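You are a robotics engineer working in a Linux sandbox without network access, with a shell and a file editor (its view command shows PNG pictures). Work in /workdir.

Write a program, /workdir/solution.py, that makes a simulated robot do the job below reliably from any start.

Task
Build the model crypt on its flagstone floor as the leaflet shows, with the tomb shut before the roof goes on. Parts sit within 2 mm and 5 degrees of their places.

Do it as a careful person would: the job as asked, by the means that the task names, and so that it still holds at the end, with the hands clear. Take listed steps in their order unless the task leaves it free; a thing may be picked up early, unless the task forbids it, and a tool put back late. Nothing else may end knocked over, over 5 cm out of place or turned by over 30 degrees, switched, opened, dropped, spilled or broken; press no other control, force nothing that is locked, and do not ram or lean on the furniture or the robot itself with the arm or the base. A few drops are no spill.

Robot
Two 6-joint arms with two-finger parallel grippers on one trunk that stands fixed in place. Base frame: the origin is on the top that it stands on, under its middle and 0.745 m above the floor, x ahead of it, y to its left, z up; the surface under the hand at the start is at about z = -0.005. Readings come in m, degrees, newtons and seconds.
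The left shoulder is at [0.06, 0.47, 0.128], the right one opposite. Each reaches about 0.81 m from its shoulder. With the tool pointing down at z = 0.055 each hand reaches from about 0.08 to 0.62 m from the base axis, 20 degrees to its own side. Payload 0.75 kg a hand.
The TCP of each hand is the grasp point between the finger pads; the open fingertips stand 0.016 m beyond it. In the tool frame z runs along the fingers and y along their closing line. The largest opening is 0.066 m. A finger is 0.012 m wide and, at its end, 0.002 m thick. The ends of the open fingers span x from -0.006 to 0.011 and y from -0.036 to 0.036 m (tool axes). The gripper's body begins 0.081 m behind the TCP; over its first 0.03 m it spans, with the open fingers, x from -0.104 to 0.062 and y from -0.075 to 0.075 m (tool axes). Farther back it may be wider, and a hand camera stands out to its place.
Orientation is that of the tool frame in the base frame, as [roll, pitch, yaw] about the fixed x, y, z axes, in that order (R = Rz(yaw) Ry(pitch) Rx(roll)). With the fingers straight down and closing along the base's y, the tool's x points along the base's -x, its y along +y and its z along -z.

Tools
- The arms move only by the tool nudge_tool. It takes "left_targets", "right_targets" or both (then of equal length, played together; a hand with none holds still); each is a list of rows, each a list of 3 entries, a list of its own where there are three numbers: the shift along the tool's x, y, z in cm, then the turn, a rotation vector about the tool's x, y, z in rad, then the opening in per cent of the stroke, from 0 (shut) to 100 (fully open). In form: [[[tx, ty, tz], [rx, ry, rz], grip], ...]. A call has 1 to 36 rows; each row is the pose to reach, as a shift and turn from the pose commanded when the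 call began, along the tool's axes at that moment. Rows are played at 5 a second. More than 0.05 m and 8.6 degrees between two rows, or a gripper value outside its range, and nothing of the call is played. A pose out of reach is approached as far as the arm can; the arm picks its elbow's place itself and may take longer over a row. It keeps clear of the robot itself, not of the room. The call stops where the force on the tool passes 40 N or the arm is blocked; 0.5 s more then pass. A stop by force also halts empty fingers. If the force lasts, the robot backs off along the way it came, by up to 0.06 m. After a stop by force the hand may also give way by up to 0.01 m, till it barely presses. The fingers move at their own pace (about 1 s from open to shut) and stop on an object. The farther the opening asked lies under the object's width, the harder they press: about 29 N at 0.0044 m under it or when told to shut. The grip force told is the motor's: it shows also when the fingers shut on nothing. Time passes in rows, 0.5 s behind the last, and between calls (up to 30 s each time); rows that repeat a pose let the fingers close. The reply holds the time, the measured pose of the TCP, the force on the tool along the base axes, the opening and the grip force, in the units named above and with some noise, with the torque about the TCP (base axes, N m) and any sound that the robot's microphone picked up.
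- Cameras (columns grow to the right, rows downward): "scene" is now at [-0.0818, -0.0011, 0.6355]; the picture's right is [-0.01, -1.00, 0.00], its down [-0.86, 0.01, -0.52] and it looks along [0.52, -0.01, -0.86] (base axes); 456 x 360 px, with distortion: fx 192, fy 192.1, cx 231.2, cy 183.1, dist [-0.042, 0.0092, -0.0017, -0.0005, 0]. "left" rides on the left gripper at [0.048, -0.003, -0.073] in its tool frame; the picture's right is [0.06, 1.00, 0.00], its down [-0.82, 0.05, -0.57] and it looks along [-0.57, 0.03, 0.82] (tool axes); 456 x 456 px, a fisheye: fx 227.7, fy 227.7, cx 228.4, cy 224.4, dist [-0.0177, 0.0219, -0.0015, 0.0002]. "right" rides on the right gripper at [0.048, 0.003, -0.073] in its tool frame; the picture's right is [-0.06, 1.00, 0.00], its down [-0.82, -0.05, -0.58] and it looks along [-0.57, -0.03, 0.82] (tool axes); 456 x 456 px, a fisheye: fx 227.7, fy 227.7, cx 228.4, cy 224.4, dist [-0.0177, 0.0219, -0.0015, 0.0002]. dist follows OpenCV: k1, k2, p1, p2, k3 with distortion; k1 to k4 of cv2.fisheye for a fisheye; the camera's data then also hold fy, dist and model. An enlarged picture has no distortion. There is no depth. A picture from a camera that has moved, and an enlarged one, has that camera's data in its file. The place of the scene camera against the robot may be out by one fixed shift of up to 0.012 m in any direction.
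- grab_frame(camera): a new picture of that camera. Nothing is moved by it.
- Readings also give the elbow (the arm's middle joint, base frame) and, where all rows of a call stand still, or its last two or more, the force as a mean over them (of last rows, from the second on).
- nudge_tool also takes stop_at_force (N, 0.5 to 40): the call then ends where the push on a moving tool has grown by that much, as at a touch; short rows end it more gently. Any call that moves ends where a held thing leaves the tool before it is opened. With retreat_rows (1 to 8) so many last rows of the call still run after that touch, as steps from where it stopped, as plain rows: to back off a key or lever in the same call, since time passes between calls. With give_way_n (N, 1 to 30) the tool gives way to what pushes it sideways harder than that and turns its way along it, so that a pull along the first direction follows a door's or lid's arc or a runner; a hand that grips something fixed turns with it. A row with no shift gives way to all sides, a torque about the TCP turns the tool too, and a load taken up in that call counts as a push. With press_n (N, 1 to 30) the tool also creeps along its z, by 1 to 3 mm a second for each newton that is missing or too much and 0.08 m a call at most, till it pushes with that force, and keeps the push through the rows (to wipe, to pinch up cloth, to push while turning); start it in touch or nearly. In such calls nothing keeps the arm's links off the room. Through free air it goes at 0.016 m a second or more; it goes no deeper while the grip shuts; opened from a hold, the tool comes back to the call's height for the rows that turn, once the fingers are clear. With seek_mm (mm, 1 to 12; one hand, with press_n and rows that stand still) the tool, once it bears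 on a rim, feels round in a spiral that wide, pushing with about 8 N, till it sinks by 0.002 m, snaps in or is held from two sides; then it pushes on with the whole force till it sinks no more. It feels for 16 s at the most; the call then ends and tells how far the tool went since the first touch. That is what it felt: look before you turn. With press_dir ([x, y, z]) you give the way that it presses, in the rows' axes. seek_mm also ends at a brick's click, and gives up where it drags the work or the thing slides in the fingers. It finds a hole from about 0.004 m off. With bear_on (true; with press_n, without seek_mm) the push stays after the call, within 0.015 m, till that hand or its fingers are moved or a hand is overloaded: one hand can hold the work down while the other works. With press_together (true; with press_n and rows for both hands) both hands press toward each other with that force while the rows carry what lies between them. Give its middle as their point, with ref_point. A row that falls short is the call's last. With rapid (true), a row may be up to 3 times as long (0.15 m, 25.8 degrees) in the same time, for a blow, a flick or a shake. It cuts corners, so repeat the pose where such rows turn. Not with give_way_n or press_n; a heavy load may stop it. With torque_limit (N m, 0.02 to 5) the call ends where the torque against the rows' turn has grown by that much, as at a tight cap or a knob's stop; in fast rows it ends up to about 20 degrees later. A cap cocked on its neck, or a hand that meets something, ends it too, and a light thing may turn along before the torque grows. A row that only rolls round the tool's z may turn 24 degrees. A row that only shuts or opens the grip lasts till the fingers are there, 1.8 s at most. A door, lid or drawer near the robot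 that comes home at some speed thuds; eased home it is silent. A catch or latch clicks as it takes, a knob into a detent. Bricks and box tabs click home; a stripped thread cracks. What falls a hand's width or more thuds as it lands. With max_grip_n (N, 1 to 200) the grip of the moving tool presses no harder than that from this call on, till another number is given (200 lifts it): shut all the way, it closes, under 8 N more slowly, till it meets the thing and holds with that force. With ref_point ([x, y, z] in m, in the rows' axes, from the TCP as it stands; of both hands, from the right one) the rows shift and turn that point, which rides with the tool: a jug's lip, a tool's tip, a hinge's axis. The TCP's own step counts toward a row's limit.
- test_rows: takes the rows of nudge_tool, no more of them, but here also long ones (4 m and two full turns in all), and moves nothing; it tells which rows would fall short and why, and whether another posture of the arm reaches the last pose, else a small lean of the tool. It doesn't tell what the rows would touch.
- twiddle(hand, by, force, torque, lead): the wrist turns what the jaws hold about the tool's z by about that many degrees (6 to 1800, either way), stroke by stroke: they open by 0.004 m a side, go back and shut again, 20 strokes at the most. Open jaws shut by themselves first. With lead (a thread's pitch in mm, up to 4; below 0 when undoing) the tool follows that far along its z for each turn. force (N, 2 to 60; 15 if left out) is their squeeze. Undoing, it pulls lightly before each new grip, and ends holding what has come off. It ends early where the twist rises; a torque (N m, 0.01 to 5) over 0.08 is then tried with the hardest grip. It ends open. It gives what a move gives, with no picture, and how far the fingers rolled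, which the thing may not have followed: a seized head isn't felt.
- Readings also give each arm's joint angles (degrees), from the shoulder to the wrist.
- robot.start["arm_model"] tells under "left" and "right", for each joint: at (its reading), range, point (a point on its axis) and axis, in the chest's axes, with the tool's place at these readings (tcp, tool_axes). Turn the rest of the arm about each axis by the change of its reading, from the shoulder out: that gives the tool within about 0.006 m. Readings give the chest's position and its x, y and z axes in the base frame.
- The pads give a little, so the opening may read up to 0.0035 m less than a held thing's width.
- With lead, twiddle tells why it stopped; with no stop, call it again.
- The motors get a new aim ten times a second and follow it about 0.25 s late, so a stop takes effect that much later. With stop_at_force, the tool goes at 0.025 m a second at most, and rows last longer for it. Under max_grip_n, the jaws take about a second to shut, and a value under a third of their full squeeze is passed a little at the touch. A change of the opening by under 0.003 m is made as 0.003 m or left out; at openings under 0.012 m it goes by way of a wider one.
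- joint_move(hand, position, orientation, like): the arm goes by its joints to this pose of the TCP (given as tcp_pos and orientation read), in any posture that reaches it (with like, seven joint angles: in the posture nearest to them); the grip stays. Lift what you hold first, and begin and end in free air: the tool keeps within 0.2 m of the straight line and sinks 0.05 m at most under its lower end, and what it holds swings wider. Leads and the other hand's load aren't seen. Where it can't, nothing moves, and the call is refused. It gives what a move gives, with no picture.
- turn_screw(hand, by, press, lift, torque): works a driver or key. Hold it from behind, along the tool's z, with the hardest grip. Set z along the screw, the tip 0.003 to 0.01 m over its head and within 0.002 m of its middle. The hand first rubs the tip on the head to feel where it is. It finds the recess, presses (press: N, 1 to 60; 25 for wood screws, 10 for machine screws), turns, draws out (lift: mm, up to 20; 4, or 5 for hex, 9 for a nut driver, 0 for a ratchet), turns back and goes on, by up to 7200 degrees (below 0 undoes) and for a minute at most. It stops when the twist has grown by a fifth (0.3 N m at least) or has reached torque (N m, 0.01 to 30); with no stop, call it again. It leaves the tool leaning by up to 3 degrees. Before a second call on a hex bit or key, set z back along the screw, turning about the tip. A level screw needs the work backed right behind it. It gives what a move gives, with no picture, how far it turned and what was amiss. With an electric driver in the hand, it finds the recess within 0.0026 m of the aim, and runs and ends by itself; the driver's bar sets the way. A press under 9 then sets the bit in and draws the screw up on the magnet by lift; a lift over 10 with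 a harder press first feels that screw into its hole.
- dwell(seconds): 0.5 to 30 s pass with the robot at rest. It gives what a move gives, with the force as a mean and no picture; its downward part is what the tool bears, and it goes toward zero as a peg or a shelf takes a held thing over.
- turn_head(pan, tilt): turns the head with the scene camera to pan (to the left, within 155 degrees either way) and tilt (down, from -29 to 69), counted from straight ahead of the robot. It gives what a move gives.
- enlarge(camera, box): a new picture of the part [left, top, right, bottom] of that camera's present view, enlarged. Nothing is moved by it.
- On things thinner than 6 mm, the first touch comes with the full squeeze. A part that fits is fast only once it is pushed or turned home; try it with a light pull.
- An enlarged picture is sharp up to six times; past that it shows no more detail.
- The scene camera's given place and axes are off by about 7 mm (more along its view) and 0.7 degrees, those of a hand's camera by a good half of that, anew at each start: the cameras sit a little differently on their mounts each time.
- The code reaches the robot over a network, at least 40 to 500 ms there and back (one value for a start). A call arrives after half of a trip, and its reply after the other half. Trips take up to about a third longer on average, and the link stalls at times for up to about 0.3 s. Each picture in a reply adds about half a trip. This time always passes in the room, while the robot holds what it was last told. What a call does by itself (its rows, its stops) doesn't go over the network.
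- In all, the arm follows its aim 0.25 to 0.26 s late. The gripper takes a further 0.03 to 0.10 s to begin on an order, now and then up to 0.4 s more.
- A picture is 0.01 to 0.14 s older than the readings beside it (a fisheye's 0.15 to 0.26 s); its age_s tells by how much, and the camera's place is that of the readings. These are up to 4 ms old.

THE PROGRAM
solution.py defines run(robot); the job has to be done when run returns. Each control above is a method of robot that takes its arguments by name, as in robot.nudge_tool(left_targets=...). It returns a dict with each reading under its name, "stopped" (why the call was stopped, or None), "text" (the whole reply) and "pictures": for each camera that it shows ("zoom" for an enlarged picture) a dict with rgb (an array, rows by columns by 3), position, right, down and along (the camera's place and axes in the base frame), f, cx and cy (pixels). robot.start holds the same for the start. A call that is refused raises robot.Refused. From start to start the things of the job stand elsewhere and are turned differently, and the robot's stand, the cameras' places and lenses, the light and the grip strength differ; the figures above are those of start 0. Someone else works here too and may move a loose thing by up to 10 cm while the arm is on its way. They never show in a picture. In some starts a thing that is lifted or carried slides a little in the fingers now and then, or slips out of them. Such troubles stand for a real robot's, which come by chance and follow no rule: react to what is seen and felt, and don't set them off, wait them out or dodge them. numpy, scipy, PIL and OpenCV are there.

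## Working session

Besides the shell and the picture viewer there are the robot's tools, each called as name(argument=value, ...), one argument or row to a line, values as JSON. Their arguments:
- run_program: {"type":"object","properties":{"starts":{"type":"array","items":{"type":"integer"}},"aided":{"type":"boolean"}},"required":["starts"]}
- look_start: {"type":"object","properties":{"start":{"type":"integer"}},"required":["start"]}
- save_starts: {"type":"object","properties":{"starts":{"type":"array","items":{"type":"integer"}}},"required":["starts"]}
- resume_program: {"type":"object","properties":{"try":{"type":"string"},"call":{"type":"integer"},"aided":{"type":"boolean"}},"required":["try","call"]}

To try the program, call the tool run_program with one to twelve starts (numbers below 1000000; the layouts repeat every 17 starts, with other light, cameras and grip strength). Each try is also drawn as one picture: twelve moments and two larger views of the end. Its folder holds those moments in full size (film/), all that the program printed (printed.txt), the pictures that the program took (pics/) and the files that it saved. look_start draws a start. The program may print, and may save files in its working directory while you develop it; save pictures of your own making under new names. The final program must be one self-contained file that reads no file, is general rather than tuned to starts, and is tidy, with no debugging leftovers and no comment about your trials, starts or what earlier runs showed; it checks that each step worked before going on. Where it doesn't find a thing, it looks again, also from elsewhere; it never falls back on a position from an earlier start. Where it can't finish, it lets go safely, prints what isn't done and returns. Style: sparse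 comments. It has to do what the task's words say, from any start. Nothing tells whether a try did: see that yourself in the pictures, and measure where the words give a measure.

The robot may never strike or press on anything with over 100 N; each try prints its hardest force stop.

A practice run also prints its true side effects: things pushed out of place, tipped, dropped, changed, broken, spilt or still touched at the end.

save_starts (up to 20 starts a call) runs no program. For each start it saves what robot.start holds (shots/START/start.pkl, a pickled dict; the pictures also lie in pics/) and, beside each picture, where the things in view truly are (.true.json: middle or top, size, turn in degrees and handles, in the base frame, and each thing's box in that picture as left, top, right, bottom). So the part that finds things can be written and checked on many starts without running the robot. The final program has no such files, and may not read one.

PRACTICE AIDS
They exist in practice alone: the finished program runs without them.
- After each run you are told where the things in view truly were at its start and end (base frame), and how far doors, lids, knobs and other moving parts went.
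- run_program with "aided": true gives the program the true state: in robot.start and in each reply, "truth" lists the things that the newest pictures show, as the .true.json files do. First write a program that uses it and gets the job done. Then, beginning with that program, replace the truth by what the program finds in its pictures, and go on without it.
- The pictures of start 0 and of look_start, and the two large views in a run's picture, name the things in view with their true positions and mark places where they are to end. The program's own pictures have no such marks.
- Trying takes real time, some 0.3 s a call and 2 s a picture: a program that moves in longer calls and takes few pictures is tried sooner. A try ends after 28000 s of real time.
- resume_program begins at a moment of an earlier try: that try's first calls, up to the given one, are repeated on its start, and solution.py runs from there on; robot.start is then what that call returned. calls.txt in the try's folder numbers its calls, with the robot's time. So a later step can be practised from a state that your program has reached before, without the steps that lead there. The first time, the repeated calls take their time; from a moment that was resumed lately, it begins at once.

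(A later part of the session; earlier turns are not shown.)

```bash
cd /workdir && cat src/g_arm.py src/h_plan.py
```

```text
# ---------------------------------------------------------------- arms

STROKE = 0.066
SHORT = "out of reach"


class Trouble(Exception):
    """A step did not work out."""


def pixels(lens, T, pts):
    """Where the points show in the whole picture of the camera that stands at T."""
    p = apply(inv(T), pts)
    radius = np.maximum(norm(p[:, :2]), 1e-9)
    angle = np.arctan2(radius, p[:, 2])
    r = angle if lens["model"] == "fisheye" else np.tan(np.minimum(angle, 1.1))
    r = r * (1 + lens["dist"][0] * r ** 2 + lens["dist"][1] * r ** 4)
    return p[:, :2] * (lens["f"] * r / radius)[:, None] + (lens["cx"], lens["cy"])


def enlarge(robot, camera, lens, middle, share):
    size = np.array(lens["rgb"].shape[1::-1])
    low = np.clip(middle - size * share / 2, 0, size * (1 - share))
    box = [int(round(n)) for n in np.r_[low, low + size * share]]
    return robot.enlarge(camera=camera, box=box)["pictures"]["zoom"]


class Head:
    """The scene camera; fix corrects its given pose."""

    def __init__(self, robot):
        robot.turn_head(pan=0, tilt=58)
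        robot.dwell(seconds=0.5)
        self.robot, self.fix = robot, np.eye(4)
        self.lens = robot.grab_frame(camera="scene")["pictures"]["scene"]
        self.given = View(self.lens).T

    @property
    def camera(self):
        return self.fix @ self.given

    def look(self, pts):
        """A picture of the points, from as many enlargements as that takes."""
        uv = pixels(self.lens, self.camera, pts)
        stride = np.array(self.lens["rgb"].shape[1::-1]) / 6.6
        corner = uv.min(0) - -np.ptp(uv, axis=0) % stride / 2
        middles = corner + (np.unique((uv - corner) // stride, axis=0) + 0.5) * stride
        view = View(stitch([enlarge(self.robot, "scene", self.lens, middle, 1 / 5.8) for middle in middles]))
        view.T = self.fix @ view.T
        return view


class Arm:
    """One arm, with its calibration (base shift, joint offsets, camera mount) and its joints' friction."""

    PRIOR = np.r_[[10 * MM] * 3, np.array([0.15, 0.15, 0.6, 1.2, 1.2, 1.2, 2.5, 2, 2.2]) * DEG,
                  [3.5 * MM] * 3, [0.3 * DEG] * 3, np.array([0.6, 0.6, 0.3, 0.3]) * DEG]

    def __init__(self, robot, side):
        self.robot, self.side = robot, side
        self.lens = robot.start["pictures"][side]
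        self.learnt, self.bias = np.zeros((2, 6)), np.zeros(6)
        self.aim, self.opening, self.halt = None, STROKE, ""
        self.held, self.hold = None, None
        self.unlearn()
        self.read(robot.start)
        self.mount = inv(fk(side, self.q)) @ View(self.lens).T

    def read(self, reply):
        R = Rotation.from_euler("xyz", reply[self.side + "_orientation"], degrees=True).as_matrix()
        sign = -1 if self.side == "left" else 1
        q = np.delete(reply[self.side + "_joint angles"], 2) * DEG * (sign, 1, 1, sign, 1, sign)
        weight = np.array([1e4] * 3 + [600] * 3)
        J = jacobian(self.side, q) * weight[:, None]
        miss = delta(fk(self.side, q), pose(reply[self.side + "_tcp_pos"], R)) * weight
        self.q = q + np.linalg.solve(J.T @ J + np.eye(6) * 600 ** 2, J.T @ miss)
        self.width, self.reply = reply[self.side + "_gripper_width"], reply

    # calibration

    def unlearn(self):
        self.fix, self.doubt, self.sightings, self.tips = np.zeros(len(self.PRIOR)), np.diag(self.PRIOR), [], np.eye(4)

    @property
    def calibrated(self):
        return len(self.sightings) >= 5

    def levers(self, q):
        """Measures of the weight that the shoulder, elbow, forearm and wrist bear."""
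        elbow, wrist, T = chain(self.side, q)
        out = rz(q[0])[:, 0]
        near, far = (elbow - SHOULDER[self.side]) @ out, (wrist + 0.07 * T[:3, 2] - SHOULDER[self.side]) @ out
        return np.r_[far + 0.8 * near, far - near, np.cross(T[:3, 2], EZ) @ jacobian(self.side, q)[3:, 3:5]]

    def offsets(self, q):
        return self.fix[6:12] + np.r_[0, self.fix[18:] * self.levers(q), 0]

    @property
    def base(self):
        return moved(np.eye(4), self.fix[:6])

    @property
    def eye(self):
        return moved(self.mount, self.fix[12:18])

    @property
    def camera(self):
        return self.flange(self.q) @ self.eye

    @property
    def T(self):
        return self.tool(self.q)

    def flange(self, q):
        return self.base @ fk(self.side, q + self.offsets(q))

    def tool(self, q):
        return self.flange(q) @ self.tips

    def joints(self, T):
        """The readings at which the fingers truly stand at T; for many poses, without the share of the load."""
        q = ik(self.side, inv(self.base) @ T @ inv(self.tips))
        return q - (self.fix[6:12] if q.ndim > 1 else self.offsets(q - self.fix[6:12]))

    def influence(self, q, point):
        """How each calibration value moves a point that rides with the camera."""
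        T = self.flange(q)
        J = carried(jacobian(self.side, q + self.offsets(q)), point - T[:3, 3])
        mount = carried(np.kron(np.eye(2), T[:3, :3]), point - apply(T, self.eye[:3, 3]))
        return np.c_[carried(np.eye(6), point), J, mount, J[:, 1:5] * self.levers(q)]

    def uncertainty(self, point):
        return np.c_[1.5 * self.influence(self.q, point) @ self.doubt, spread(0.5, 0.2)]

    def learn(self, view, seen, known, L):
        """Calibrates on a thing that stands at known and was seen at seen, with the spread L."""
        self.sightings.append((view.q, inv(view.T) @ seen, known, inv(compact(np.c_[L, spread(0.25, 0.08)]))))
        for step in range(4):
            H, b = np.diag(self.PRIOR ** -2), -self.fix / self.PRIOR ** 2
            for q, relative, known, W in self.sightings:
                guess = self.flange(q) @ self.eye @ relative
                J, miss = W @ self.influence(q, guess[:3, 3]), W @ delta(guess, known)
                trust = 1 / (1 + miss @ miss / 25) if step else 1
                H, b = H + trust * J.T @ J, b + trust * J.T @ miss
            self.fix = self.fix + np.linalg.solve(H, b)
        self.doubt = root(inv(H))

    def look(self, pts):
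        uv = pixels(self.lens, self.camera, pts)
        share = np.clip(np.ptp(uv, axis=0).max() / len(self.lens["rgb"]), 1 / 6, 0.62)
        view = View(enlarge(self.robot, self.side, self.lens, (uv.min(0) + uv.max(0)) / 2, share))
        miss = delta(fk(self.side, self.q), view.T @ inv(self.mount))
        self.q = view.q = self.q + np.linalg.lstsq(jacobian(self.side, self.q), miss, rcond=0.01)[0]
        view.T = self.camera
        return view

    def find_tips(self):
        view = self.look(apply(self.T, [(0.01, -0.045, 0.02), (-0.01, 0.045, -0.01)]))
        fit = Fit(finger_shape(self.width), self.T, spread(2.5, 0.2), [(view, ())])
        note('tips', fit.score, (inv(self.T) @ fit.T)[:3, 3] / MM, self.fix[:18] / np.r_[U, [DEG] * 6, U])  #dev
        if fit.score > 0.5:
            self.tips = self.tips @ pose((inv(self.T) @ fit.T)[:3, 3])

    # motion

    def band(self, q):
        """How far each joint stands from its aim while it turns up (first row) or down (second row)."""
        shoulder, elbow = self.levers(q)[:2]
        return self.learnt + DEG * np.array([[-0.25, 0.1 + 0.6 * shoulder, 0.45 * elbow, -0.2, -0.04, -0.3],
                                             [0.25, 0.3 + 2.5 * shoulder, 0.2 + 2.7 * elbow, 0.2, 0.22, 0.3]])

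    def send(self, aims, opening):
        for i in range(0, len(aims), 36):
            start, self.aim = self.commanded(), None
            steps = [inv(fk(self.side, start)) @ fk(self.side, a) for a in aims[i:i + 36]]
            before = (self.q, start)  #dev
            self.nudge([(S[:3, 3], rotvec(S[:3, :3])) for S in steps], opening)
            moves(self, before, aims[i:i + 36])  #dev
            if self.halt:
                raise Trouble("the arm stopped: " + self.halt)
            self.aim = aims[i + len(steps) - 1]

    def nudge(self, steps, opening):
        grip = float(np.clip(100 * opening / STROKE, 0, 100))
        rows = [[(shift * 100).tolist(), turn.tolist(), grip] for shift, turn in steps]
        self.read(self.robot.nudge_tool(**{self.side + "_targets": rows}))
        self.opening = opening
        self.halt = self.reply["stopped"] or SHORT * (SHORT in self.reply["text"])

    def back_off(self):
        """Rises a little after a halt, when the commanded pose is known only roughly."""
        up = fk(self.side, self.q)[2, :3]
        self.nudge([(up * k * 0.01, 0 * up) for k in (1, 2, 3, 4)], self.opening)

    def commanded(self):
        """The joints' aim, from which rows count. If it isn't known, one is set at which the arm stays put."""
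        if self.aim is None:
            aim = self.q - self.band(self.q).mean(0)
            T = fk(self.side, aim)
            angles = Rotation.from_matrix(T[:3, :3]).as_euler("xyz", degrees=True)
            self.read(self.robot.joint_move(hand=self.side, position=T[:3, 3].tolist(), orientation=angles.tolist(),
                                            like=list(self.reply[self.side + "_joint angles"])))
            self.aim = aim
        return self.aim

    def follow(self, path, pace=0.03, opening=None, wait=0, rest=1):
        """Moves through the joint readings in path, by about pace per row, allowing for friction and sag."""
        start = self.q
        knots = np.array([start] + list(path))
        steps = [jacobian(self.side, (a + b) / 2) @ (b - a) for a, b in zip(knots, knots[1:])]
        cost = np.r_[0, np.cumsum([max(norm(d[:3]) / pace, norm(d[3:]) / (6.5 * DEG), 1e-6) for d in steps])]
        cost += np.r_[0, np.cumsum(np.abs(np.diff(knots, axis=0)).max(1))] / (60 * DEG)
        at = np.linspace(0, cost[-1], math.ceil(cost[-1]) + 1)
        if len(at) > 3:
            at = np.r_[0, at[1] * 0.35, at[1:-1], at[-1] - at[1] * 0.3, at[-1]]
        qs = np.array([np.interp(at, cost, column) for column in knots.T]).T
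        way, aims = np.zeros(6), []
        for a, b in zip(qs, qs[1:]):
            way = np.clip(way + (b - a) / (0.05 * DEG), -1, 1)
            low, high = self.band(b)
            aims.append(b - (low + high) / 2 + way * (high - low) / 2)
        aims = [self.commanded()] * wait + aims + aims[-1:] * rest
        self.send(self.in_short_steps(aims), self.opening if opening is None else opening)
        return way * (np.abs(qs[-1] - qs[max(len(qs) - 4, 0)]) > 0.25 * DEG)

    def in_short_steps(self, aims):
        done, todo = [self.commanded()], aims[::-1]
        while todo:
            d = delta(fk(self.side, done[-1]), fk(self.side, todo[-1]))
            if norm(d[:3]) > 0.046 or norm(d[3:]) > 8 * DEG:
                todo.append((done[-1] + todo[-1]) / 2)
            else:
                done.append(todo.pop())
        return done[1:]

    def travel(self, path, **how):
        """A move through free air, from which the friction of the joints is learnt."""
        way = self.follow(path, **how)
        miss = np.clip(self.q - self.aim - self.band(self.q), -0.4 * DEG, 0.4 * DEG)
        self.learnt += 0.12 * miss * [way > 0.9, way < -0.9]

    def line(self, A, B):
        steps = np.linspace(0, 1, 2 + int(norm(A[:3, 3] - B[:3, 3]) / 0.01))[1:]
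        path = np.array([self.joints(blend(A, B, t)) for t in steps])
        low = self.joints(min(A, B, key=lambda T: T[2, 3]))
        return list(np.clip(low + wrap(path - low), *LIMITS))

    def rise(self, height, pace=0.01):
        self.travel(self.line(self.T, shifted(self.T, height * EZ)), pace=pace)

    def grip(self, opening, rows=4):
        self.send([self.commanded()] * rows, opening)


# ---------------------------------------------------------------- planning

MARGINS = np.array([0, 2, 4, 7, 12, 20])
TIERS = [(8 * MM, 2, 4, 0.0), (5 * MM, 1, 3, 0.7), (2.5 * MM, 0, 1, 3.0)]  # finger gap, margins of tips and hand, cost
TIP = np.array([5.5, 0, 16]) * MM


def hand_points():
    """Points on the gripper: place, the side that they move to as it opens, whether they face outward."""
    rows = []
    for z, side, outer in itertools.product((16, 13, 10, 6, 1, -5, -12, -20, -29, -39, -49, -60, -71), SIDES, (0, 1)):
        low, high, y = (np.interp(z, (-49, -20, 16), values) for values in
                        ((-23, -12.5, 0.5), (23, 17.5, 10.5), (31, 18, 2) if outer else (6.5, 3.6, 0)))
        rows += [(x, side * y, z, side, outer) for x in np.linspace(low, high, 3)]
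    for box in HAND_BOXES:
        grid = np.array(list(itertools.product(*[np.linspace(a, b, 2 + (b - a) // 19) for a, b in box])))
        rows += [(*p, 0, 0) for p in grid[np.any((grid == grid[0]) | (grid == grid[-1]), 1)]]
    return np.array(rows) * (MM, MM, MM, 1, 1)


HAND_POINTS = hand_points()


def hand_at(poses, widths, gap):
    """The gripper's points at each pose, with the fingers' backs a gap farther out than the width asks."""
    apart = HAND_POINTS[:, 3] * (np.reshape(widths, (-1, 1)) / 2 + gap * HAND_POINTS[:, 4])
    return (HAND_POINTS[:, :3] + apart[..., None] * EY) @ poses[:, :3, :3].transpose(0, 2, 1) + poses[:, None, :3, 3]


def grasps_of(kind):
    """The tool's poses in the thing's frame, their widths and their costs."""
    found = []
    for (rank, (axis, point, width)), angle in itertools.product(enumerate(kind.holds), range(0, 360, 10)):
        R = np.c_[np.roll(axis, 1), axis, np.cross(np.roll(axis, 1), axis)] @ ry(angle * DEG)
        for depth, cost in ((3, 0), (-1, 0.7), (-5, 2)):
            G = pose(np.multiply(point, MM), R) @ pose(EZ * depth * MM - TIP)
            hand = HAND_POINTS[:, :3] + EY * HAND_POINTS[:, 3:4] * (width / 2 + 1.5) * MM
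            pinched = apply(G, [TIP - 3.5 * MM * EZ])[0]
            if kind.shape.distance(apply(G, hand)).min() > 0 and np.all((kind.shape.low < pinched) & (pinched < kind.shape.high)):
                found.append((G, width * MM, cost + 0.4 * min(rank, 2)))
    return [np.array(column) for column in zip(*found)]


GRASPS = {kind: grasps_of(kind) for kind in PARTS}


class Terrain:
    """The height of everything on the bench in mm, widened by each of the margins."""

    LOW, SIZE = np.array([-0.25, -0.8, TABLE]), np.array([1050, 1600])

    def __init__(self, bench, without=()):
        solids = [apply(t.T, corners) for t in bench.things if t not in without for corners in t.shape.corners]
        solids += [corners + EZ * TABLE for corners in TRUNK.corners]
        solids.append(apply(bench.mat, oblong(*2 * bench.mat_half, 0)))
        top = np.zeros(self.SIZE, np.uint8)
        for pts in sorted(solids, key=lambda p: p[:, 2].max()):
            cells = np.round((pts - self.LOW) / MM).astype(np.int32)
            cv2.fillConvexPoly(top, cv2.convexHull(cells[:, [1, 0]]), int(np.clip(cells[:, 2].max(), 0, 255)))
        discs = [cv2.getStructuringElement(cv2.MORPH_ELLIPSE, (2 * m + 1, 2 * m + 1)) for m in MARGINS]
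        self.maps, self.failures = np.array([cv2.dilate(top, disc) for disc in discs]), bench.failures

    def height(self, pts, margin):
        cells = np.clip(((pts[..., :2] - self.LOW[:2]) / MM + 0.5).astype(int), 0, self.SIZE - 1)
        top = self.maps[margin, cells[..., 0], cells[..., 1]]
        return TABLE + top * MM + 0.05 * (top == 255)

    def slack(self, poses, widths, tier):
        """How far the hand could sink from each pose before it comes too near to something."""
        gap, fine, coarse, _ = tier
        bulky = HAND_POINTS[:, 2] < -10 * MM
        pts = hand_at(poses, widths, gap)
        room = pts[..., 2] - self.height(pts, np.where(bulky, coarse, fine))
        return (room - MM * np.where(bulky, MARGINS[coarse], MARGINS[fine] / 2)).min(1)

    def tiers(self, poses, widths):
        """For each pose the first tier at which the hand is clear, or one past the last."""
        tier = np.zeros(len(poses), int)
        for k, limits in enumerate(TIERS):
            which = np.flatnonzero(tier == k)
            tier[which] += self.slack(poses[which], widths[which], limits) < 0
        return tier

    def spots(self, radius):
        """Level, empty places between the arms, the roomiest first."""
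        top = self.maps[0, ::4, ::4]
        step = cv2.morphologyEx(top, cv2.MORPH_GRADIENT, np.ones((3, 3)))
        level, room = (4 * MM * cv2.distanceTransform(mask.astype(np.uint8), cv2.DIST_L2, 5)
                       for mask in (step == 0, top < (MAT - TABLE) / MM + 2))
        xy = np.indices(top.shape).transpose(1, 2, 0) * 4 * MM + self.LOW[:2]
        worth = np.minimum(room, 0.09) + 0.04 - 0.1 * np.abs(xy[..., 1])
        worth *= (level > radius + 0.006) & (room > radius + 0.012) & np.all(np.abs(xy - (0.28, 0)) < (0.21, 0.33), -1)
        found = []
        while worth.max() > 0 and len(found) < 7:
            cell = np.unravel_index(worth.argmax(), worth.shape)
            found.append(np.r_[xy[cell], TABLE + top[cell] * MM])
            worth *= norm(xy - xy[cell]) > 0.08
        return found


def base_room(arm, poses, widths):
    """How far the hand stays from the box round its arm's base, which the robot doesn't let it enter."""
    room = np.ones(len(poses))
    near = norm(poses[:, :2, 3] - SHOULDER[arm.side][:2]) < 0.24
    if near.any():
        aims = np.array([fk(arm.side, q - arm.band(q).mean(0)) for q in arm.joints(poses[near])])
        pts = hand_at(aims, np.broadcast_to(widths, near.shape)[near], TIERS[0][0]) - SHOULDER[arm.side] * EY
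        room[near] = norm(np.maximum(np.abs(pts) - (0.162, 0.093, 0.082), 0)).min(1)
    return room


def strain(arm, poses, widths):
    """The cost of an arm's posture at tool poses from which it must be able to rise."""
    low, high = arm.joints(poses), arm.joints(shifted(poses, 0.07 * EZ))
    room = np.minimum(np.minimum(low, high) - LIMITS[0], LIMITS[1] - np.maximum(low, high)) / DEG
    wrist = poses[:, :3, 3] - HAND * poses[:, :3, 2] - SHOULDER[arm.side]
    fine = (room.min(1) > 0) & (room[:, 2] > 6) & (np.abs(low - high).max(1) < 0.9) & (wrist[:, 2] > 0)
    cost = np.sum(np.maximum(1 - room / (5, 5, 27, 15, 8, 15), 0) ** 2 * (1, 1, 4, 1, 1, 1), 1)
    cost += 2 * np.maximum(1 - norm(wrist[:, :2]) / 0.2, 0) + 0.06 * (low[:, 5] ** 2 + low[:, 3] ** 2)
    cost[fine] += np.interp(base_room(arm, poses[fine], widths[fine]), (0.5 * MM, 3 * MM, 9 * MM), (5, 2, 0), left=np.inf)
    return np.where(fine, cost, np.inf)


class Placement:
    """A thing at the pose T, and the cost of each grasp of it there by each arm."""

    def __init__(self, kind, T, arms, terrain, extra=0.0):
        G, widths, _ = GRASPS[kind]
        self.poses, self.extra = T @ kind.turns, extra
        tools = self.poses[:, None] @ G
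        steep = (tools[..., 2, 2] < -0.3) & (np.abs(tools[..., 2, 1]) < (0.2 if kind.fold == ROUND else 0.6))
        tools, widths = tools[steep], np.broadcast_to(widths, steep.shape)[steep]
        cost = np.array([strain(arm, tools, widths) for arm in arms]) + 2.5 * (1 + tools[:, 2, 2]) ** 2 + 2 * np.abs(tools[:, 2, 1])
        for failed, weight in terrain.failures:
            cost += weight * np.maximum(1 - norm(norm((tools - failed) * (1, 1, 1, 15))), 0)
        near = np.isfinite(cost).any(0)
        cost[:, near] += np.array([tier[3] for tier in TIERS] + [np.inf])[terrain.tiers(tools[near], widths[near])]
        table = np.full((len(arms),) + steep.shape, np.inf)
        table[:, steep] = cost
        self.cost, self.turn = table.min(1), table.argmin(1)


class Leg:
    """The best way to carry a thing between two placements in one grasp."""

    def __init__(self, thing, arms, start, end):
        G, widths, costs = GRASPS[thing.kind]
        total = start.cost + costs + end.cost + end.extra
        a, k = np.unravel_index(total.argmin(), total.shape)
        self.thing, self.arm, self.G, self.width, self.cost = thing, arms[a], G[k], widths[k], total[a, k]
        self.start, self.end, self.goal = start.poses[start.turn[a, k]], end.poses[end.turn[a, k]], None


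def stopovers(kind, arms, terrain):
    found = []
    for spot, (rank, R) in itertools.product(terrain.spots(kind.shape.radius), enumerate(kind.rests)):
        for yaw in np.arange(0, 360 / (kind.fold if abs(R[2, 2]) > 0.99 else 1), 30):
            T = pose(R=rz(yaw * DEG) @ R)
            foot = np.r_[apply(T, kind.shape.middle)[:2], apply(T, kind.shape.vertices)[:, 2].min()]
            found.append(Placement(kind, shifted(T, spot - foot), arms, terrain, 2.5 + 1.5 * min(rank, 1)))
    return found


def first_leg(thing, arms, terrain, start, end):
    """The first leg of the cheapest way from start to end, by way of the table where that is better."""
    ends = [end]
    if Leg(thing, arms, start, end).cost > 3:
        ends += stopovers(thing.kind, arms, terrain)
        costs, extras = np.array([p.cost for p in ends]), np.array([p.extra for p in ends])
        onward = np.where(extras, np.inf, 0)
        for _ in range(3):
            best = (costs + onward[:, None, None]).min(0) + GRASPS[thing.kind][2]
            onward = np.minimum(onward, extras + (costs + best).min((1, 2)))
        for placement, value in zip(ends, onward):
            placement.extra = value
    legs = [Leg(thing, arms, start, placement) for placement in ends]
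    leg = min(legs, key=lambda x: x.cost)
    return leg, leg is legs[0]


def next_leg(bench, arms, goals):
    """Matches the loose parts to the goals of one step and picks the move to make first."""
    parts = [t for t in bench.things if not t.goal and t.name in [g.name for g in goals]]
    table, options = np.full((len(parts), len(goals)), 100.0), {}
    for i, thing in enumerate(parts):
        terrain = Terrain(bench, [thing])
        start = Placement(thing.kind, thing.T, arms, terrain)
        for j, goal in enumerate(goals):
            if goal.name == thing.name:
                end = Placement(thing.kind, bench.floor.T @ goal.T, arms, terrain)
                far = norm(thing.T[:3, 3] - end.poses[0, :3, 3])
                table[i, j] = min(Leg(thing, arms, start, end).cost, 4.5) + far - 20 * (far < 0.03)
                options[i, j] = (terrain, start, end)

    def urgency(pair):
        in_the_way = np.all(np.abs(apply(inv(bench.floor.T), parts[pair[0]].middle)) < (0.11, 0.07, 1))
        return 50 * in_the_way + 3 * np.minimum(options[pair][2].cost, 5).mean() - 0.3 * table[pair]

    for i, j in sorted(filter(options.get, zip(*linear_sum_assignment(table))), key=urgency, reverse=True):
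        leg, direct = first_leg(parts[i], arms, *options[i, j])
        if np.isfinite(leg.cost):
            leg.goal = goals[j] if direct else None
            return leg
    raise Trouble("no way is found to the " + " or the ".join(sorted({goal.name for goal in goals})))


def route(arm, T, terrain):
    """Joint readings that lead up, across and down to the tool pose T, drawing the arm in where it has to."""
    load = apply(arm.hold, thinned(arm.held.shape.marks(6 * MM)[:, :3], 400)) if arm.held else TIP[None]
    start, tried = arm.T, []
    lowest = min(start[2, 3], T[2, 3]) + 0.025 if arm.held else 0.115
    for level, tuck in sorted(itertools.product(lowest + np.arange(0, 0.22, 0.015), (0, 10, 20, 35)),
                              key=lambda way: way[0] + way[1] / 150):
        a, b = (shifted(X, EZ * max(level - X[2, 3], 0)) for X in (start, T))
        up, down = arm.line(start, a), arm.line(T, b)[::-1] + arm.line(T, T)
        t = np.linspace(0, 1, 4 + int(np.abs((up[-1] - down[0]) * (3, 3, 2, 1, 1, 0.6)).max() / (5 * DEG)))[:, None]
        across = up[-1] + t * (down[0] - up[-1]) + (1 - (2 * t - 1) ** 4) * (0, -1, 1, 0, 0, 0) * tuck * DEG
        across = np.clip(across, *LIMITS)
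        poses = np.array([arm.tool(q) for q in across])
        pts = load @ poses[:, :3, :3].transpose(0, 2, 1) + poses[:, None, :3, 3]
        risk = 0
        for margin, weight in ((5, 1), (3, 10)):
            room = np.minimum(terrain.slack(poses, arm.width if arm.held else STROKE, (0, margin, margin, 0)),
                              (pts[..., 2] - terrain.height(pts, margin)).min(1) - MARGINS[margin] * MM)
            risk += weight * np.clip(-room, 0, 0.02).sum()
        tried.append((risk + 0.001 * len(tried), up + list(across[1:-1]) + down))
        if not risk:
            return tried[-1][1]
    note('route is tight', 1e3 * min(x[0] for x in tried), int(np.argmin([x[0] for x in tried])))  #dev
    return min(tried, key=lambda x: x[0])[1]
```

```bash
cd /workdir && sed -n 1,300p src/i_build.py
```

```text
# ---------------------------------------------------------------- the job

SLAB = 14 * MM


def ball(centre, radius):
    return centre + radius * unit(np.array(list(itertools.product((-1, 0, 1), repeat=3)), float))


def home(arm):
    """Aside, with the camera looking inward."""
    y = SHOULDER[arm.side][1]
    return pose((0.39, y, 0.22), rz(math.copysign(90, -y) * DEG) @ ry(math.pi))


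def best(fits, lead=0.0):
    """The best of the fits, the first being given a lead."""
    return max(fits, key=lambda fit: fit.score + lead * (fit is fits[0]))


def misfit(thing, T, ideal):
    """How far the thing at T is from the ideal pose: sideways and upward in mm, and in degrees."""
    ideal = thing.kind.nearest(ideal, T)
    shift = (apply(T, thing.shape.middle) - apply(ideal, thing.shape.middle)) / MM
    turn = delta(ideal, T)[3:] * (1, 1, thing.kind.fold != ROUND)
    return np.array([norm(shift[:2]), abs(shift[2]), norm(turn) / DEG])


class Builder:
    def __init__(self, robot):
        self.robot, self.bench, self.head = robot, Bench(), Head(robot)
        self.arms = [Arm(robot, side) for side in SHOULDER]
        self.overview, self.inspected = None, True

    # getting about

    def move(self, arm, T, opening=None):
        for other in self.arms:
            if other is not arm:
                self.park(other)
        arm.travel(route(arm, T, Terrain(self.bench, [arm.held])), opening=opening)
        arm.bias = np.zeros(6)

    def park(self, arm):
        if norm(arm.T[:3, 3] - home(arm)[:3, 3]) > 0.04:
            arm.travel(route(arm, home(arm), Terrain(self.bench, [arm.held])))
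        if arm.held:
            arm.held.T = arm.T @ arm.hold

    def look_at(self, arm, target, radius, distance, swing=0, tilt=20, roll=0):
        """Looks at the target with the hand's camera, tilted as near to tilt as the arm allows."""
        out = target - SHOULDER[arm.side]
        tilts = sorted(range(-40, 61, 5), key=lambda t: abs(t - tilt))
        turns = [rz(math.atan2(out[1], out[0]) + swing * DEG) @ ry((180 - t) * DEG) @ rz(roll * DEG) for t in tilts]
        poses = np.array([pose(target - R @ (arm.eye[:3, 3] + distance * unit((-0.3, 0, 0.95))), R) for R in turns])
        q = arm.joints(poses)
        room = np.minimum(q - LIMITS[0] - (0, 0, 20 * DEG, 0, 0, 0), LIMITS[1] - q).min(1)
        slack = Terrain(self.bench).slack(poses, STROKE, (0, 5, 5, 0))
        k = np.argmax(np.minimum(room, 0.05) + 20 * np.minimum(slack, 0.01))
        self.move(arm, shifted(poses[k], EZ * max(-slack[k], 0)), STROKE)
        return arm.look(ball(target, radius))

    # finding

    def survey(self):
        """Looks over the whole bench with the scene camera."""
        for arm in self.arms:
            self.park(arm)
        pts = np.mgrid[-0.01:0.65:0.02, -0.6:0.61:0.02, 0:1].reshape(3, -1).T
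        self.overview = Overview(self.head.look(pts[np.abs(pts[:, 1]) < 0.36 + pts[:, 0]]))
        if self.bench.things:
            self.bench.recheck(self.overview)
        else:
            self.head.fix = self.bench.set_up(self.overview)
        self.bench.look_for_missing(self.overview)
        note('survey', keep('survey', self.overview.view, self, None), {k.name: self.bench.missing(k) for k in PARTS + (WALL_RACK, PILLAR_RACK) if self.bench.missing(k)}, [(t.name, round(float(t.score), 2)) for t in self.bench.things if 0 < t.score < .45 and not t.goal])  #dev

    def glance(self, spot, radius, distance, swing, roll=0):
        arm = self.arms[int(spot[1] < swing / 200)]
        view = self.look_at(arm, spot, radius, distance, swing, 5, roll)
        note('glance', spot / MM, keep('glance', view, self, arm))  #dev
        return Overview(view, self.overview, [(finger_shape(arm.width), arm.T)])

    def examine(self, spot, swing):
        self.bench.confirm([self.glance(spot, 0.07, 0.18, swing, swing + roll) for roll in (-115, 0, 115)])

    def hunt(self, swing):
        """Looks for missing parts with the hands' cameras, first where one was lost."""
        spots = [(x, y, MAT) for x in (0.14, 0.31, 0.48) for y in (-0.38, -0.19, 0, 0.19, 0.38)]
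        spots = [np.array(p) for p in spots if p[0] > 0.2 or 0 < abs(p[1]) < 0.3] + [self.bench.floor.middle]
        lost = [np.r_[p[:2], MAT + 0.03] for p in self.bench.lost_at]
        for spot in lost + sorted(spots, key=lambda p: norm(p - sum(lost))):
            if not any(map(self.bench.missing, PARTS)):
                return
            suspects = self.bench.suspects(self.glance(spot, 0.14, 0.29, swing))
            for place in [thing.middle for thing in suspects[:1] if thing.score > 0.27] + lost:
                if any(map(self.bench.missing, PARTS)):
                    self.examine(place, swing)
            lost = []

    def calibrate(self, arm):
        """Learns where the hand truly is by looking at the floor from several sides."""
        floor, rng = self.bench.floor.T, np.random.default_rng(0)
        shape = self.bench.crypt()
        tiles = [pose((i * 19.6 * MM, j * 19.4 * MM, 0)) for i, j in itertools.product((-1, 0, 1), repeat=2)]
        for angles in ((0, 20, 0), (-15, 30, 70), (10, 30, 150), (15, 30, -70), (0, 45, -10),
                       (0, 10, 40), (-10, 35, -40), (20, 25, 20)):
            view = self.look_at(arm, floor[:3, 3], 0.13, 0.25 if arm.sightings else 0.28, *angles)
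            sights, L = [(view, self.cover(arm, *self.bench.built))], compact(arm.uncertainty(floor[:3, 3]))
            starts = [moved(floor, 0.7 * L @ rng.normal(size=6)) for _ in range(30 if len(arm.sightings) < 2 else 6)]
            fit = best([Fit(shape, T, L / 2, sights) for T in [floor] + starts])
            fit = best([Fit(shape, fit.T @ tile, spread(5, 2), sights, False) for tile in tiles])
            note('cal', arm.side, fit.score, delta(floor, fit.T) / U)  #dev
            if fit.score > 0.42:
                arm.learn(view, fit.T, floor, fit.L)
            if arm.calibrated:
                return arm.find_tips()
        raise Trouble("the %s hand does not see the floor" % arm.side)

    # measuring

    def cover(self, arm, *subjects):
        if arm.held:
            arm.held.T = arm.T @ arm.hold
        return self.bench.cover(*subjects) + [(finger_shape(arm.width), arm.T, 0.7 * MM)]

    def sight(self, arm, view, thing, T, L):
        """Fits the thing near T; L is the spread about its middle."""
        L = carried(L, -T[:3, :3] @ thing.shape.middle)
        return Fit(thing.shape, T, L, [(view, self.cover(arm, thing))], even=True)

    def identify(self, arm, view, thing):
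        """Measures a loose part afresh, which may lean or lie the other way round."""
        kind, flat = thing.kind, spread((3.5, 3.5, 1.5), (0.3, 0.3, 3))
        fits, starts = [], [thing.T]
        for shifts in (np.array(circle(5, 0, n=4) + [0 * EX]), ball(0, 10)):
            fits += [self.sight(arm, view, thing, shifted(kind.levelled(thing.T), d * MM), flat) for d in shifts]
            level = kind.levelled(best(fits).T)
            fit = best([self.sight(arm, view, thing, level @ twin, flat) for twin in kind.twins(level)], 0.01)
            starts.append(fit.T)
            if fit.score > 0.47:
                break
        first = fit.score  #dev
        if fit.score < 0.48 or np.abs(thing.T[2, :3]).max() < 0.99:
            axes = rz(math.atan2(*thing.T[1::-1, 2]) if abs(thing.T[2, 2]) < 0.99 else yaw_of(thing.T)).T[:2]
            starts += [kind.turned(thing.T, axis * angle * DEG) for axis in axes for angle in (-28, -14, 14, 28)]
        leaning = best([self.sight(arm, view, thing, T, spread(4, 6)) for T in starts])
        if leaning.score > fit.score + 0.06:
            fit = best([self.sight(arm, view, thing, leaning.T @ twin, spread(1.5, 3)) for twin in kind.twins(leaning.T)], 0.01)
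        note('identify', thing.name, first, leaning.score, fit.share, delta(thing.T, fit.T) / U, keep('identify', view, self, arm, thing, fit.T))  #dev
        if fit.score < 0.34 or fit.share < 0.2:
            self.bench.mistakes.append(thing)
            raise Trouble("the %s is not where it was" % thing.name)
        thing.T = fit.T

    def check_neighbours(self, arm, view, thing):
        for other in self.bench.things:
            if other is not thing and not other.goal and other.kind not in (FLOOR, LEAFLET):
                if other.shape.distance(apply(inv(other.T), [thing.middle]))[0] < 0.05:
                    fit = self.sight(arm, view, other, other.T, spread(2.5, 1.5))
                    if fit.score > 0.42 and fit.share > 0.25:
                        other.T = fit.T

    def check_crypt(self, arm, view):
        """Measures where the floor stands with all that is built on it."""
        floor, shape, sights = self.bench.floor.T, self.bench.crypt(), [(view, self.cover(arm, *self.bench.built))]
        fit = Fit(shape, floor, compact(np.c_[spread(1, 0.3), arm.uncertainty(floor[:3, 3])]), sights)
        if min(fit.score, fit.sureness) < 0.45:
            fit = best([fit, Fit(shape, floor, spread((4, 4, 2), (0.4, 0.4, 2)), sights)], 0.05)
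        note('  crypt', fit.score, fit.sureness, fit.n, delta(floor, fit.T) / U)  #dev
        if fit.n > 60:
            if fit.sureness < 0.27:
                raise Trouble("the floor is not where it was")
            self.bench.move_floor(fit.T)

    def side_sights(self, arm):
        """The held part as another camera sees it across the fingers' pads, set true by the crypt."""
        def worth(viewer):
            eye = viewer.camera[:3, 3]
            shown = ~covered(eye, apply(thing.T, thing.shape.vertices), hand + self.cover(arm, thing))
            return shown.mean() * (0.2 + abs(unit(eye - thing.middle) @ arm.T[:3, 1]))

        thing, floor, hand = arm.held, self.bench.floor.T, [(HAND_BODY, arm.T, 4 * MM)]
        viewer = max([self.head] + [other for other in self.arms if not other.held], key=worth)
        view = viewer.look(ball((thing.middle + floor[:3, 3]) / 2, 0.085 if viewer is self.head else 0.11))
        if viewer is not self.head:
            hand.append((finger_shape(viewer.width), viewer.T, 2 * MM))
        sights = [(view, hand + self.cover(arm, *self.bench.built))]
        fit = Fit(self.bench.crypt(), floor, spread(3.5, 0.5), sights)
        note('  side', getattr(viewer, 'side', 'head'), worth(viewer), fit.score, delta(floor, fit.T) / U)  #dev
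        view.T = floor @ inv(fit.T) @ view.T
        return [(view, hand + self.cover(arm, thing))] if fit.sureness > 0.37 else []

    def check_hold(self, arm, view, more=()):
        """Measures how the part sits in the fingers."""
        def near(T, shift, turn):
            L = carried(spread((shift, 0.6, shift), (1.2, turn, 1.2), arm.T[:3, :3]), T[:3, 3] - pinch[:3, 3])
            return Fit(thing.shape, T, L, [(view, self.cover(arm, thing)), *more], even=True)

        thing, T, pinch = arm.held, arm.T @ arm.hold, arm.T @ pose(TIP - 4 * MM * EZ)
        fits = [near(T, 1, 1.5), near(T, 1, 6), near(T, 4, 6)]
        if fits[0].share < 0.2:
            return
        fit = best(fits, 0.08 if arm.width < SLAB and not more else 0.015)
        if fit.score < 0.42:
            slides = [pinch @ pose(EZ * z * MM, ry(a * DEG)) @ inv(pinch) for a in range(-75, 76, 15) for z in (0, 7)]
            fits += [near(slide @ T, 4, 6) for slide in slides]
            fit = best([fit] + [other for other in fits if other.n > 0.6 * fit.n], 0.06)
        note('  hold', fit.score, np.array([100 * f.score for f in fits[:3]]), fit.share, delta(arm.hold, inv(arm.T) @ fit.T) / U, *[keep('hold', v, self, arm, thing, fit.T) for v in [view] + [m[0] for m in more]])  #dev
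        if fit.score < 0.26 or arm.width < 4 * MM:
            raise Trouble("the %s sits badly in the fingers" % thing.name)
        thing.T, arm.hold = fit.T, inv(arm.T) @ fit.T

    def check_present(self, arm, view, thing):
        """A part is gone if the edges show that it should hide."""
        floor = self.bench.floor.T
        edges = Edges(view, self.bench.crypt(thing), floor, 3, self.cover(arm, *self.bench.built), 10000)
        hidden = edges.weight * covered(view.T[:3, 3], apply(floor, edges.marks[:, :3]), [(thing.shape, thing.T, -2 * MM)])
        if hidden @ edges.support(np.zeros(6), 1.0).max(1) > 0.38 * (hidden.sum() + 10):
            self.bench.forget(thing)
            self.inspected = False
            raise Trouble("the %s is gone from its place" % thing.name)

    def check_seated(self, arm, view, thing):
        """How much the picture speaks for (up to 1) or against (down to -1) a part sitting in its place."""
        ideal = thing.kind.nearest(self.bench.floor.T @ thing.goal.T, thing.T)
        snug = self.sight(arm, view, thing, ideal, spread((0.7, 0.7, 0.25), (0.5, 0.5, 2)))
        fit = best([snug, self.sight(arm, view, thing, thing.T, spread(2, 3.5))], 0.06)
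        ray = unit(thing.middle - view.T[:3, 3])
        depth = (apply(fit.T, thing.shape.middle) - apply(ideal, thing.shape.middle)) @ ray
        T = shifted(fit.T, -ray * np.clip(depth, -3 * MM, 3 * MM))  # one picture tells depth only roughly
        off = misfit(thing, T, ideal)
        note('  seated', thing.name, snug.score, fit.score, snug.share, off, depth / MM)  #dev
        if snug.share < 0.2:
            return 0
        if fit.score < 0.4:
            self.check_present(arm, view, thing)
        if fit.score > 0.3:
            thing.T = T
        fine = fit.score > 0.24 and np.all(off < np.array((1.6, 1.8, 4)) * (1 if thing.tries < 3 else 1.25))
        return snug.share if fine else -snug.share

    def inspect(self):
        """Looks over the crypt, from more sides where there is doubt, and takes misplaced parts for loose again."""
        centre, parts = apply(self.bench.floor.T, (0, 0, 0.04)), self.bench.built[1:]
        near, far = sorted(self.arms, key=lambda a: norm(a.T[:3, 3] - centre))
        verdicts = dict.fromkeys(parts, 0)
        for arm, swing in ((near, 0), (near, 25), (far, 0)):
            view = self.look_at(arm, centre, 0.115, 0.21, swing, 20 + swing / 2)
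            self.check_crypt(arm, view)
            for thing in parts:
                verdicts[thing] += self.check_seated(arm, view, thing)
            parts = [t for t in parts if verdicts[t] < 0]
            note('INSPECT', [t.name for t in parts], keep('inspect', view, self, arm))  #dev
            if not parts:
                break
        for thing in sorted(parts, key=lambda t: -GOALS.index(t.goal)):
            if verdicts[thing] < -0.5:
                print("The %s is out of its place." % thing.name)
                if not any(thing.goal in t.goal.locks for t in self.bench.built[1:]):
                    thing.goal = None
        self.inspected = True

    # handling

    def hover(self, arm, T, pts, within):
        """Brings the tool down onto T through free air, again until the points that ride with it land true."""
        for tries in range(7):
            aim = moved(T, arm.bias)
            above = shifted(aim, EZ * 2.5 * MM)
            arm.follow(arm.line(arm.T, above) + arm.line(above, aim), pace=0.006)
            miss = apply(arm.T, pts) - apply(T, pts)
            arm.bias -= delta(T, arm.T) * (0.3, 0.3, 0.5, 0.3, 0.3, 0.3)
            if norm(arm.bias[:3]) > 9 * MM:
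                raise Trouble("something is in the hand's way")
            if norm(miss * (1, 1, 0.3)).max() < within * (1 + 0.12 * tries):
                break
        note('  hover', tries + 1, miss.mean(0) / MM, arm.bias / U)  #dev

    def lower(self, arm, T, bottom, give=4 * MM):
        """Sinks toward the height bottom over the tool pose T until the part bears; returns the height reached."""
        height = level = arm.T[2, 3] - T[2, 3]
        while level > bottom and height - level < give:
            level = max(min(level - 2 * MM, height - 8 * MM), bottom)
            arm.follow(arm.line(arm.T, moved(shifted(T, EZ * level), arm.bias)), pace=0.004)
            height = arm.T[2, 3] - T[2, 3]
            note('  lower', level / MM, delta(T, arm.T) / U)  #dev
        return height

    def pick(self, leg):
        """Takes hold of the part; returns False if a close look calls for another plan."""
        arm, thing, widths = leg.arm, leg.thing, np.array([leg.width])
        thing.T = leg.start
        planned = thing.T @ leg.G
        planned_tier = Terrain(self.bench, [thing]).tiers(planned[None], widths)[0]
        rise = np.clip(0.012 - Terrain(self.bench).slack(planned[None], STROKE, (0, 3, 3, 0))[0], 0.04, 0.1)
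        if base_room(arm, planned[None], STROKE)[0] < 5 * MM:
            rise = 0.09
```

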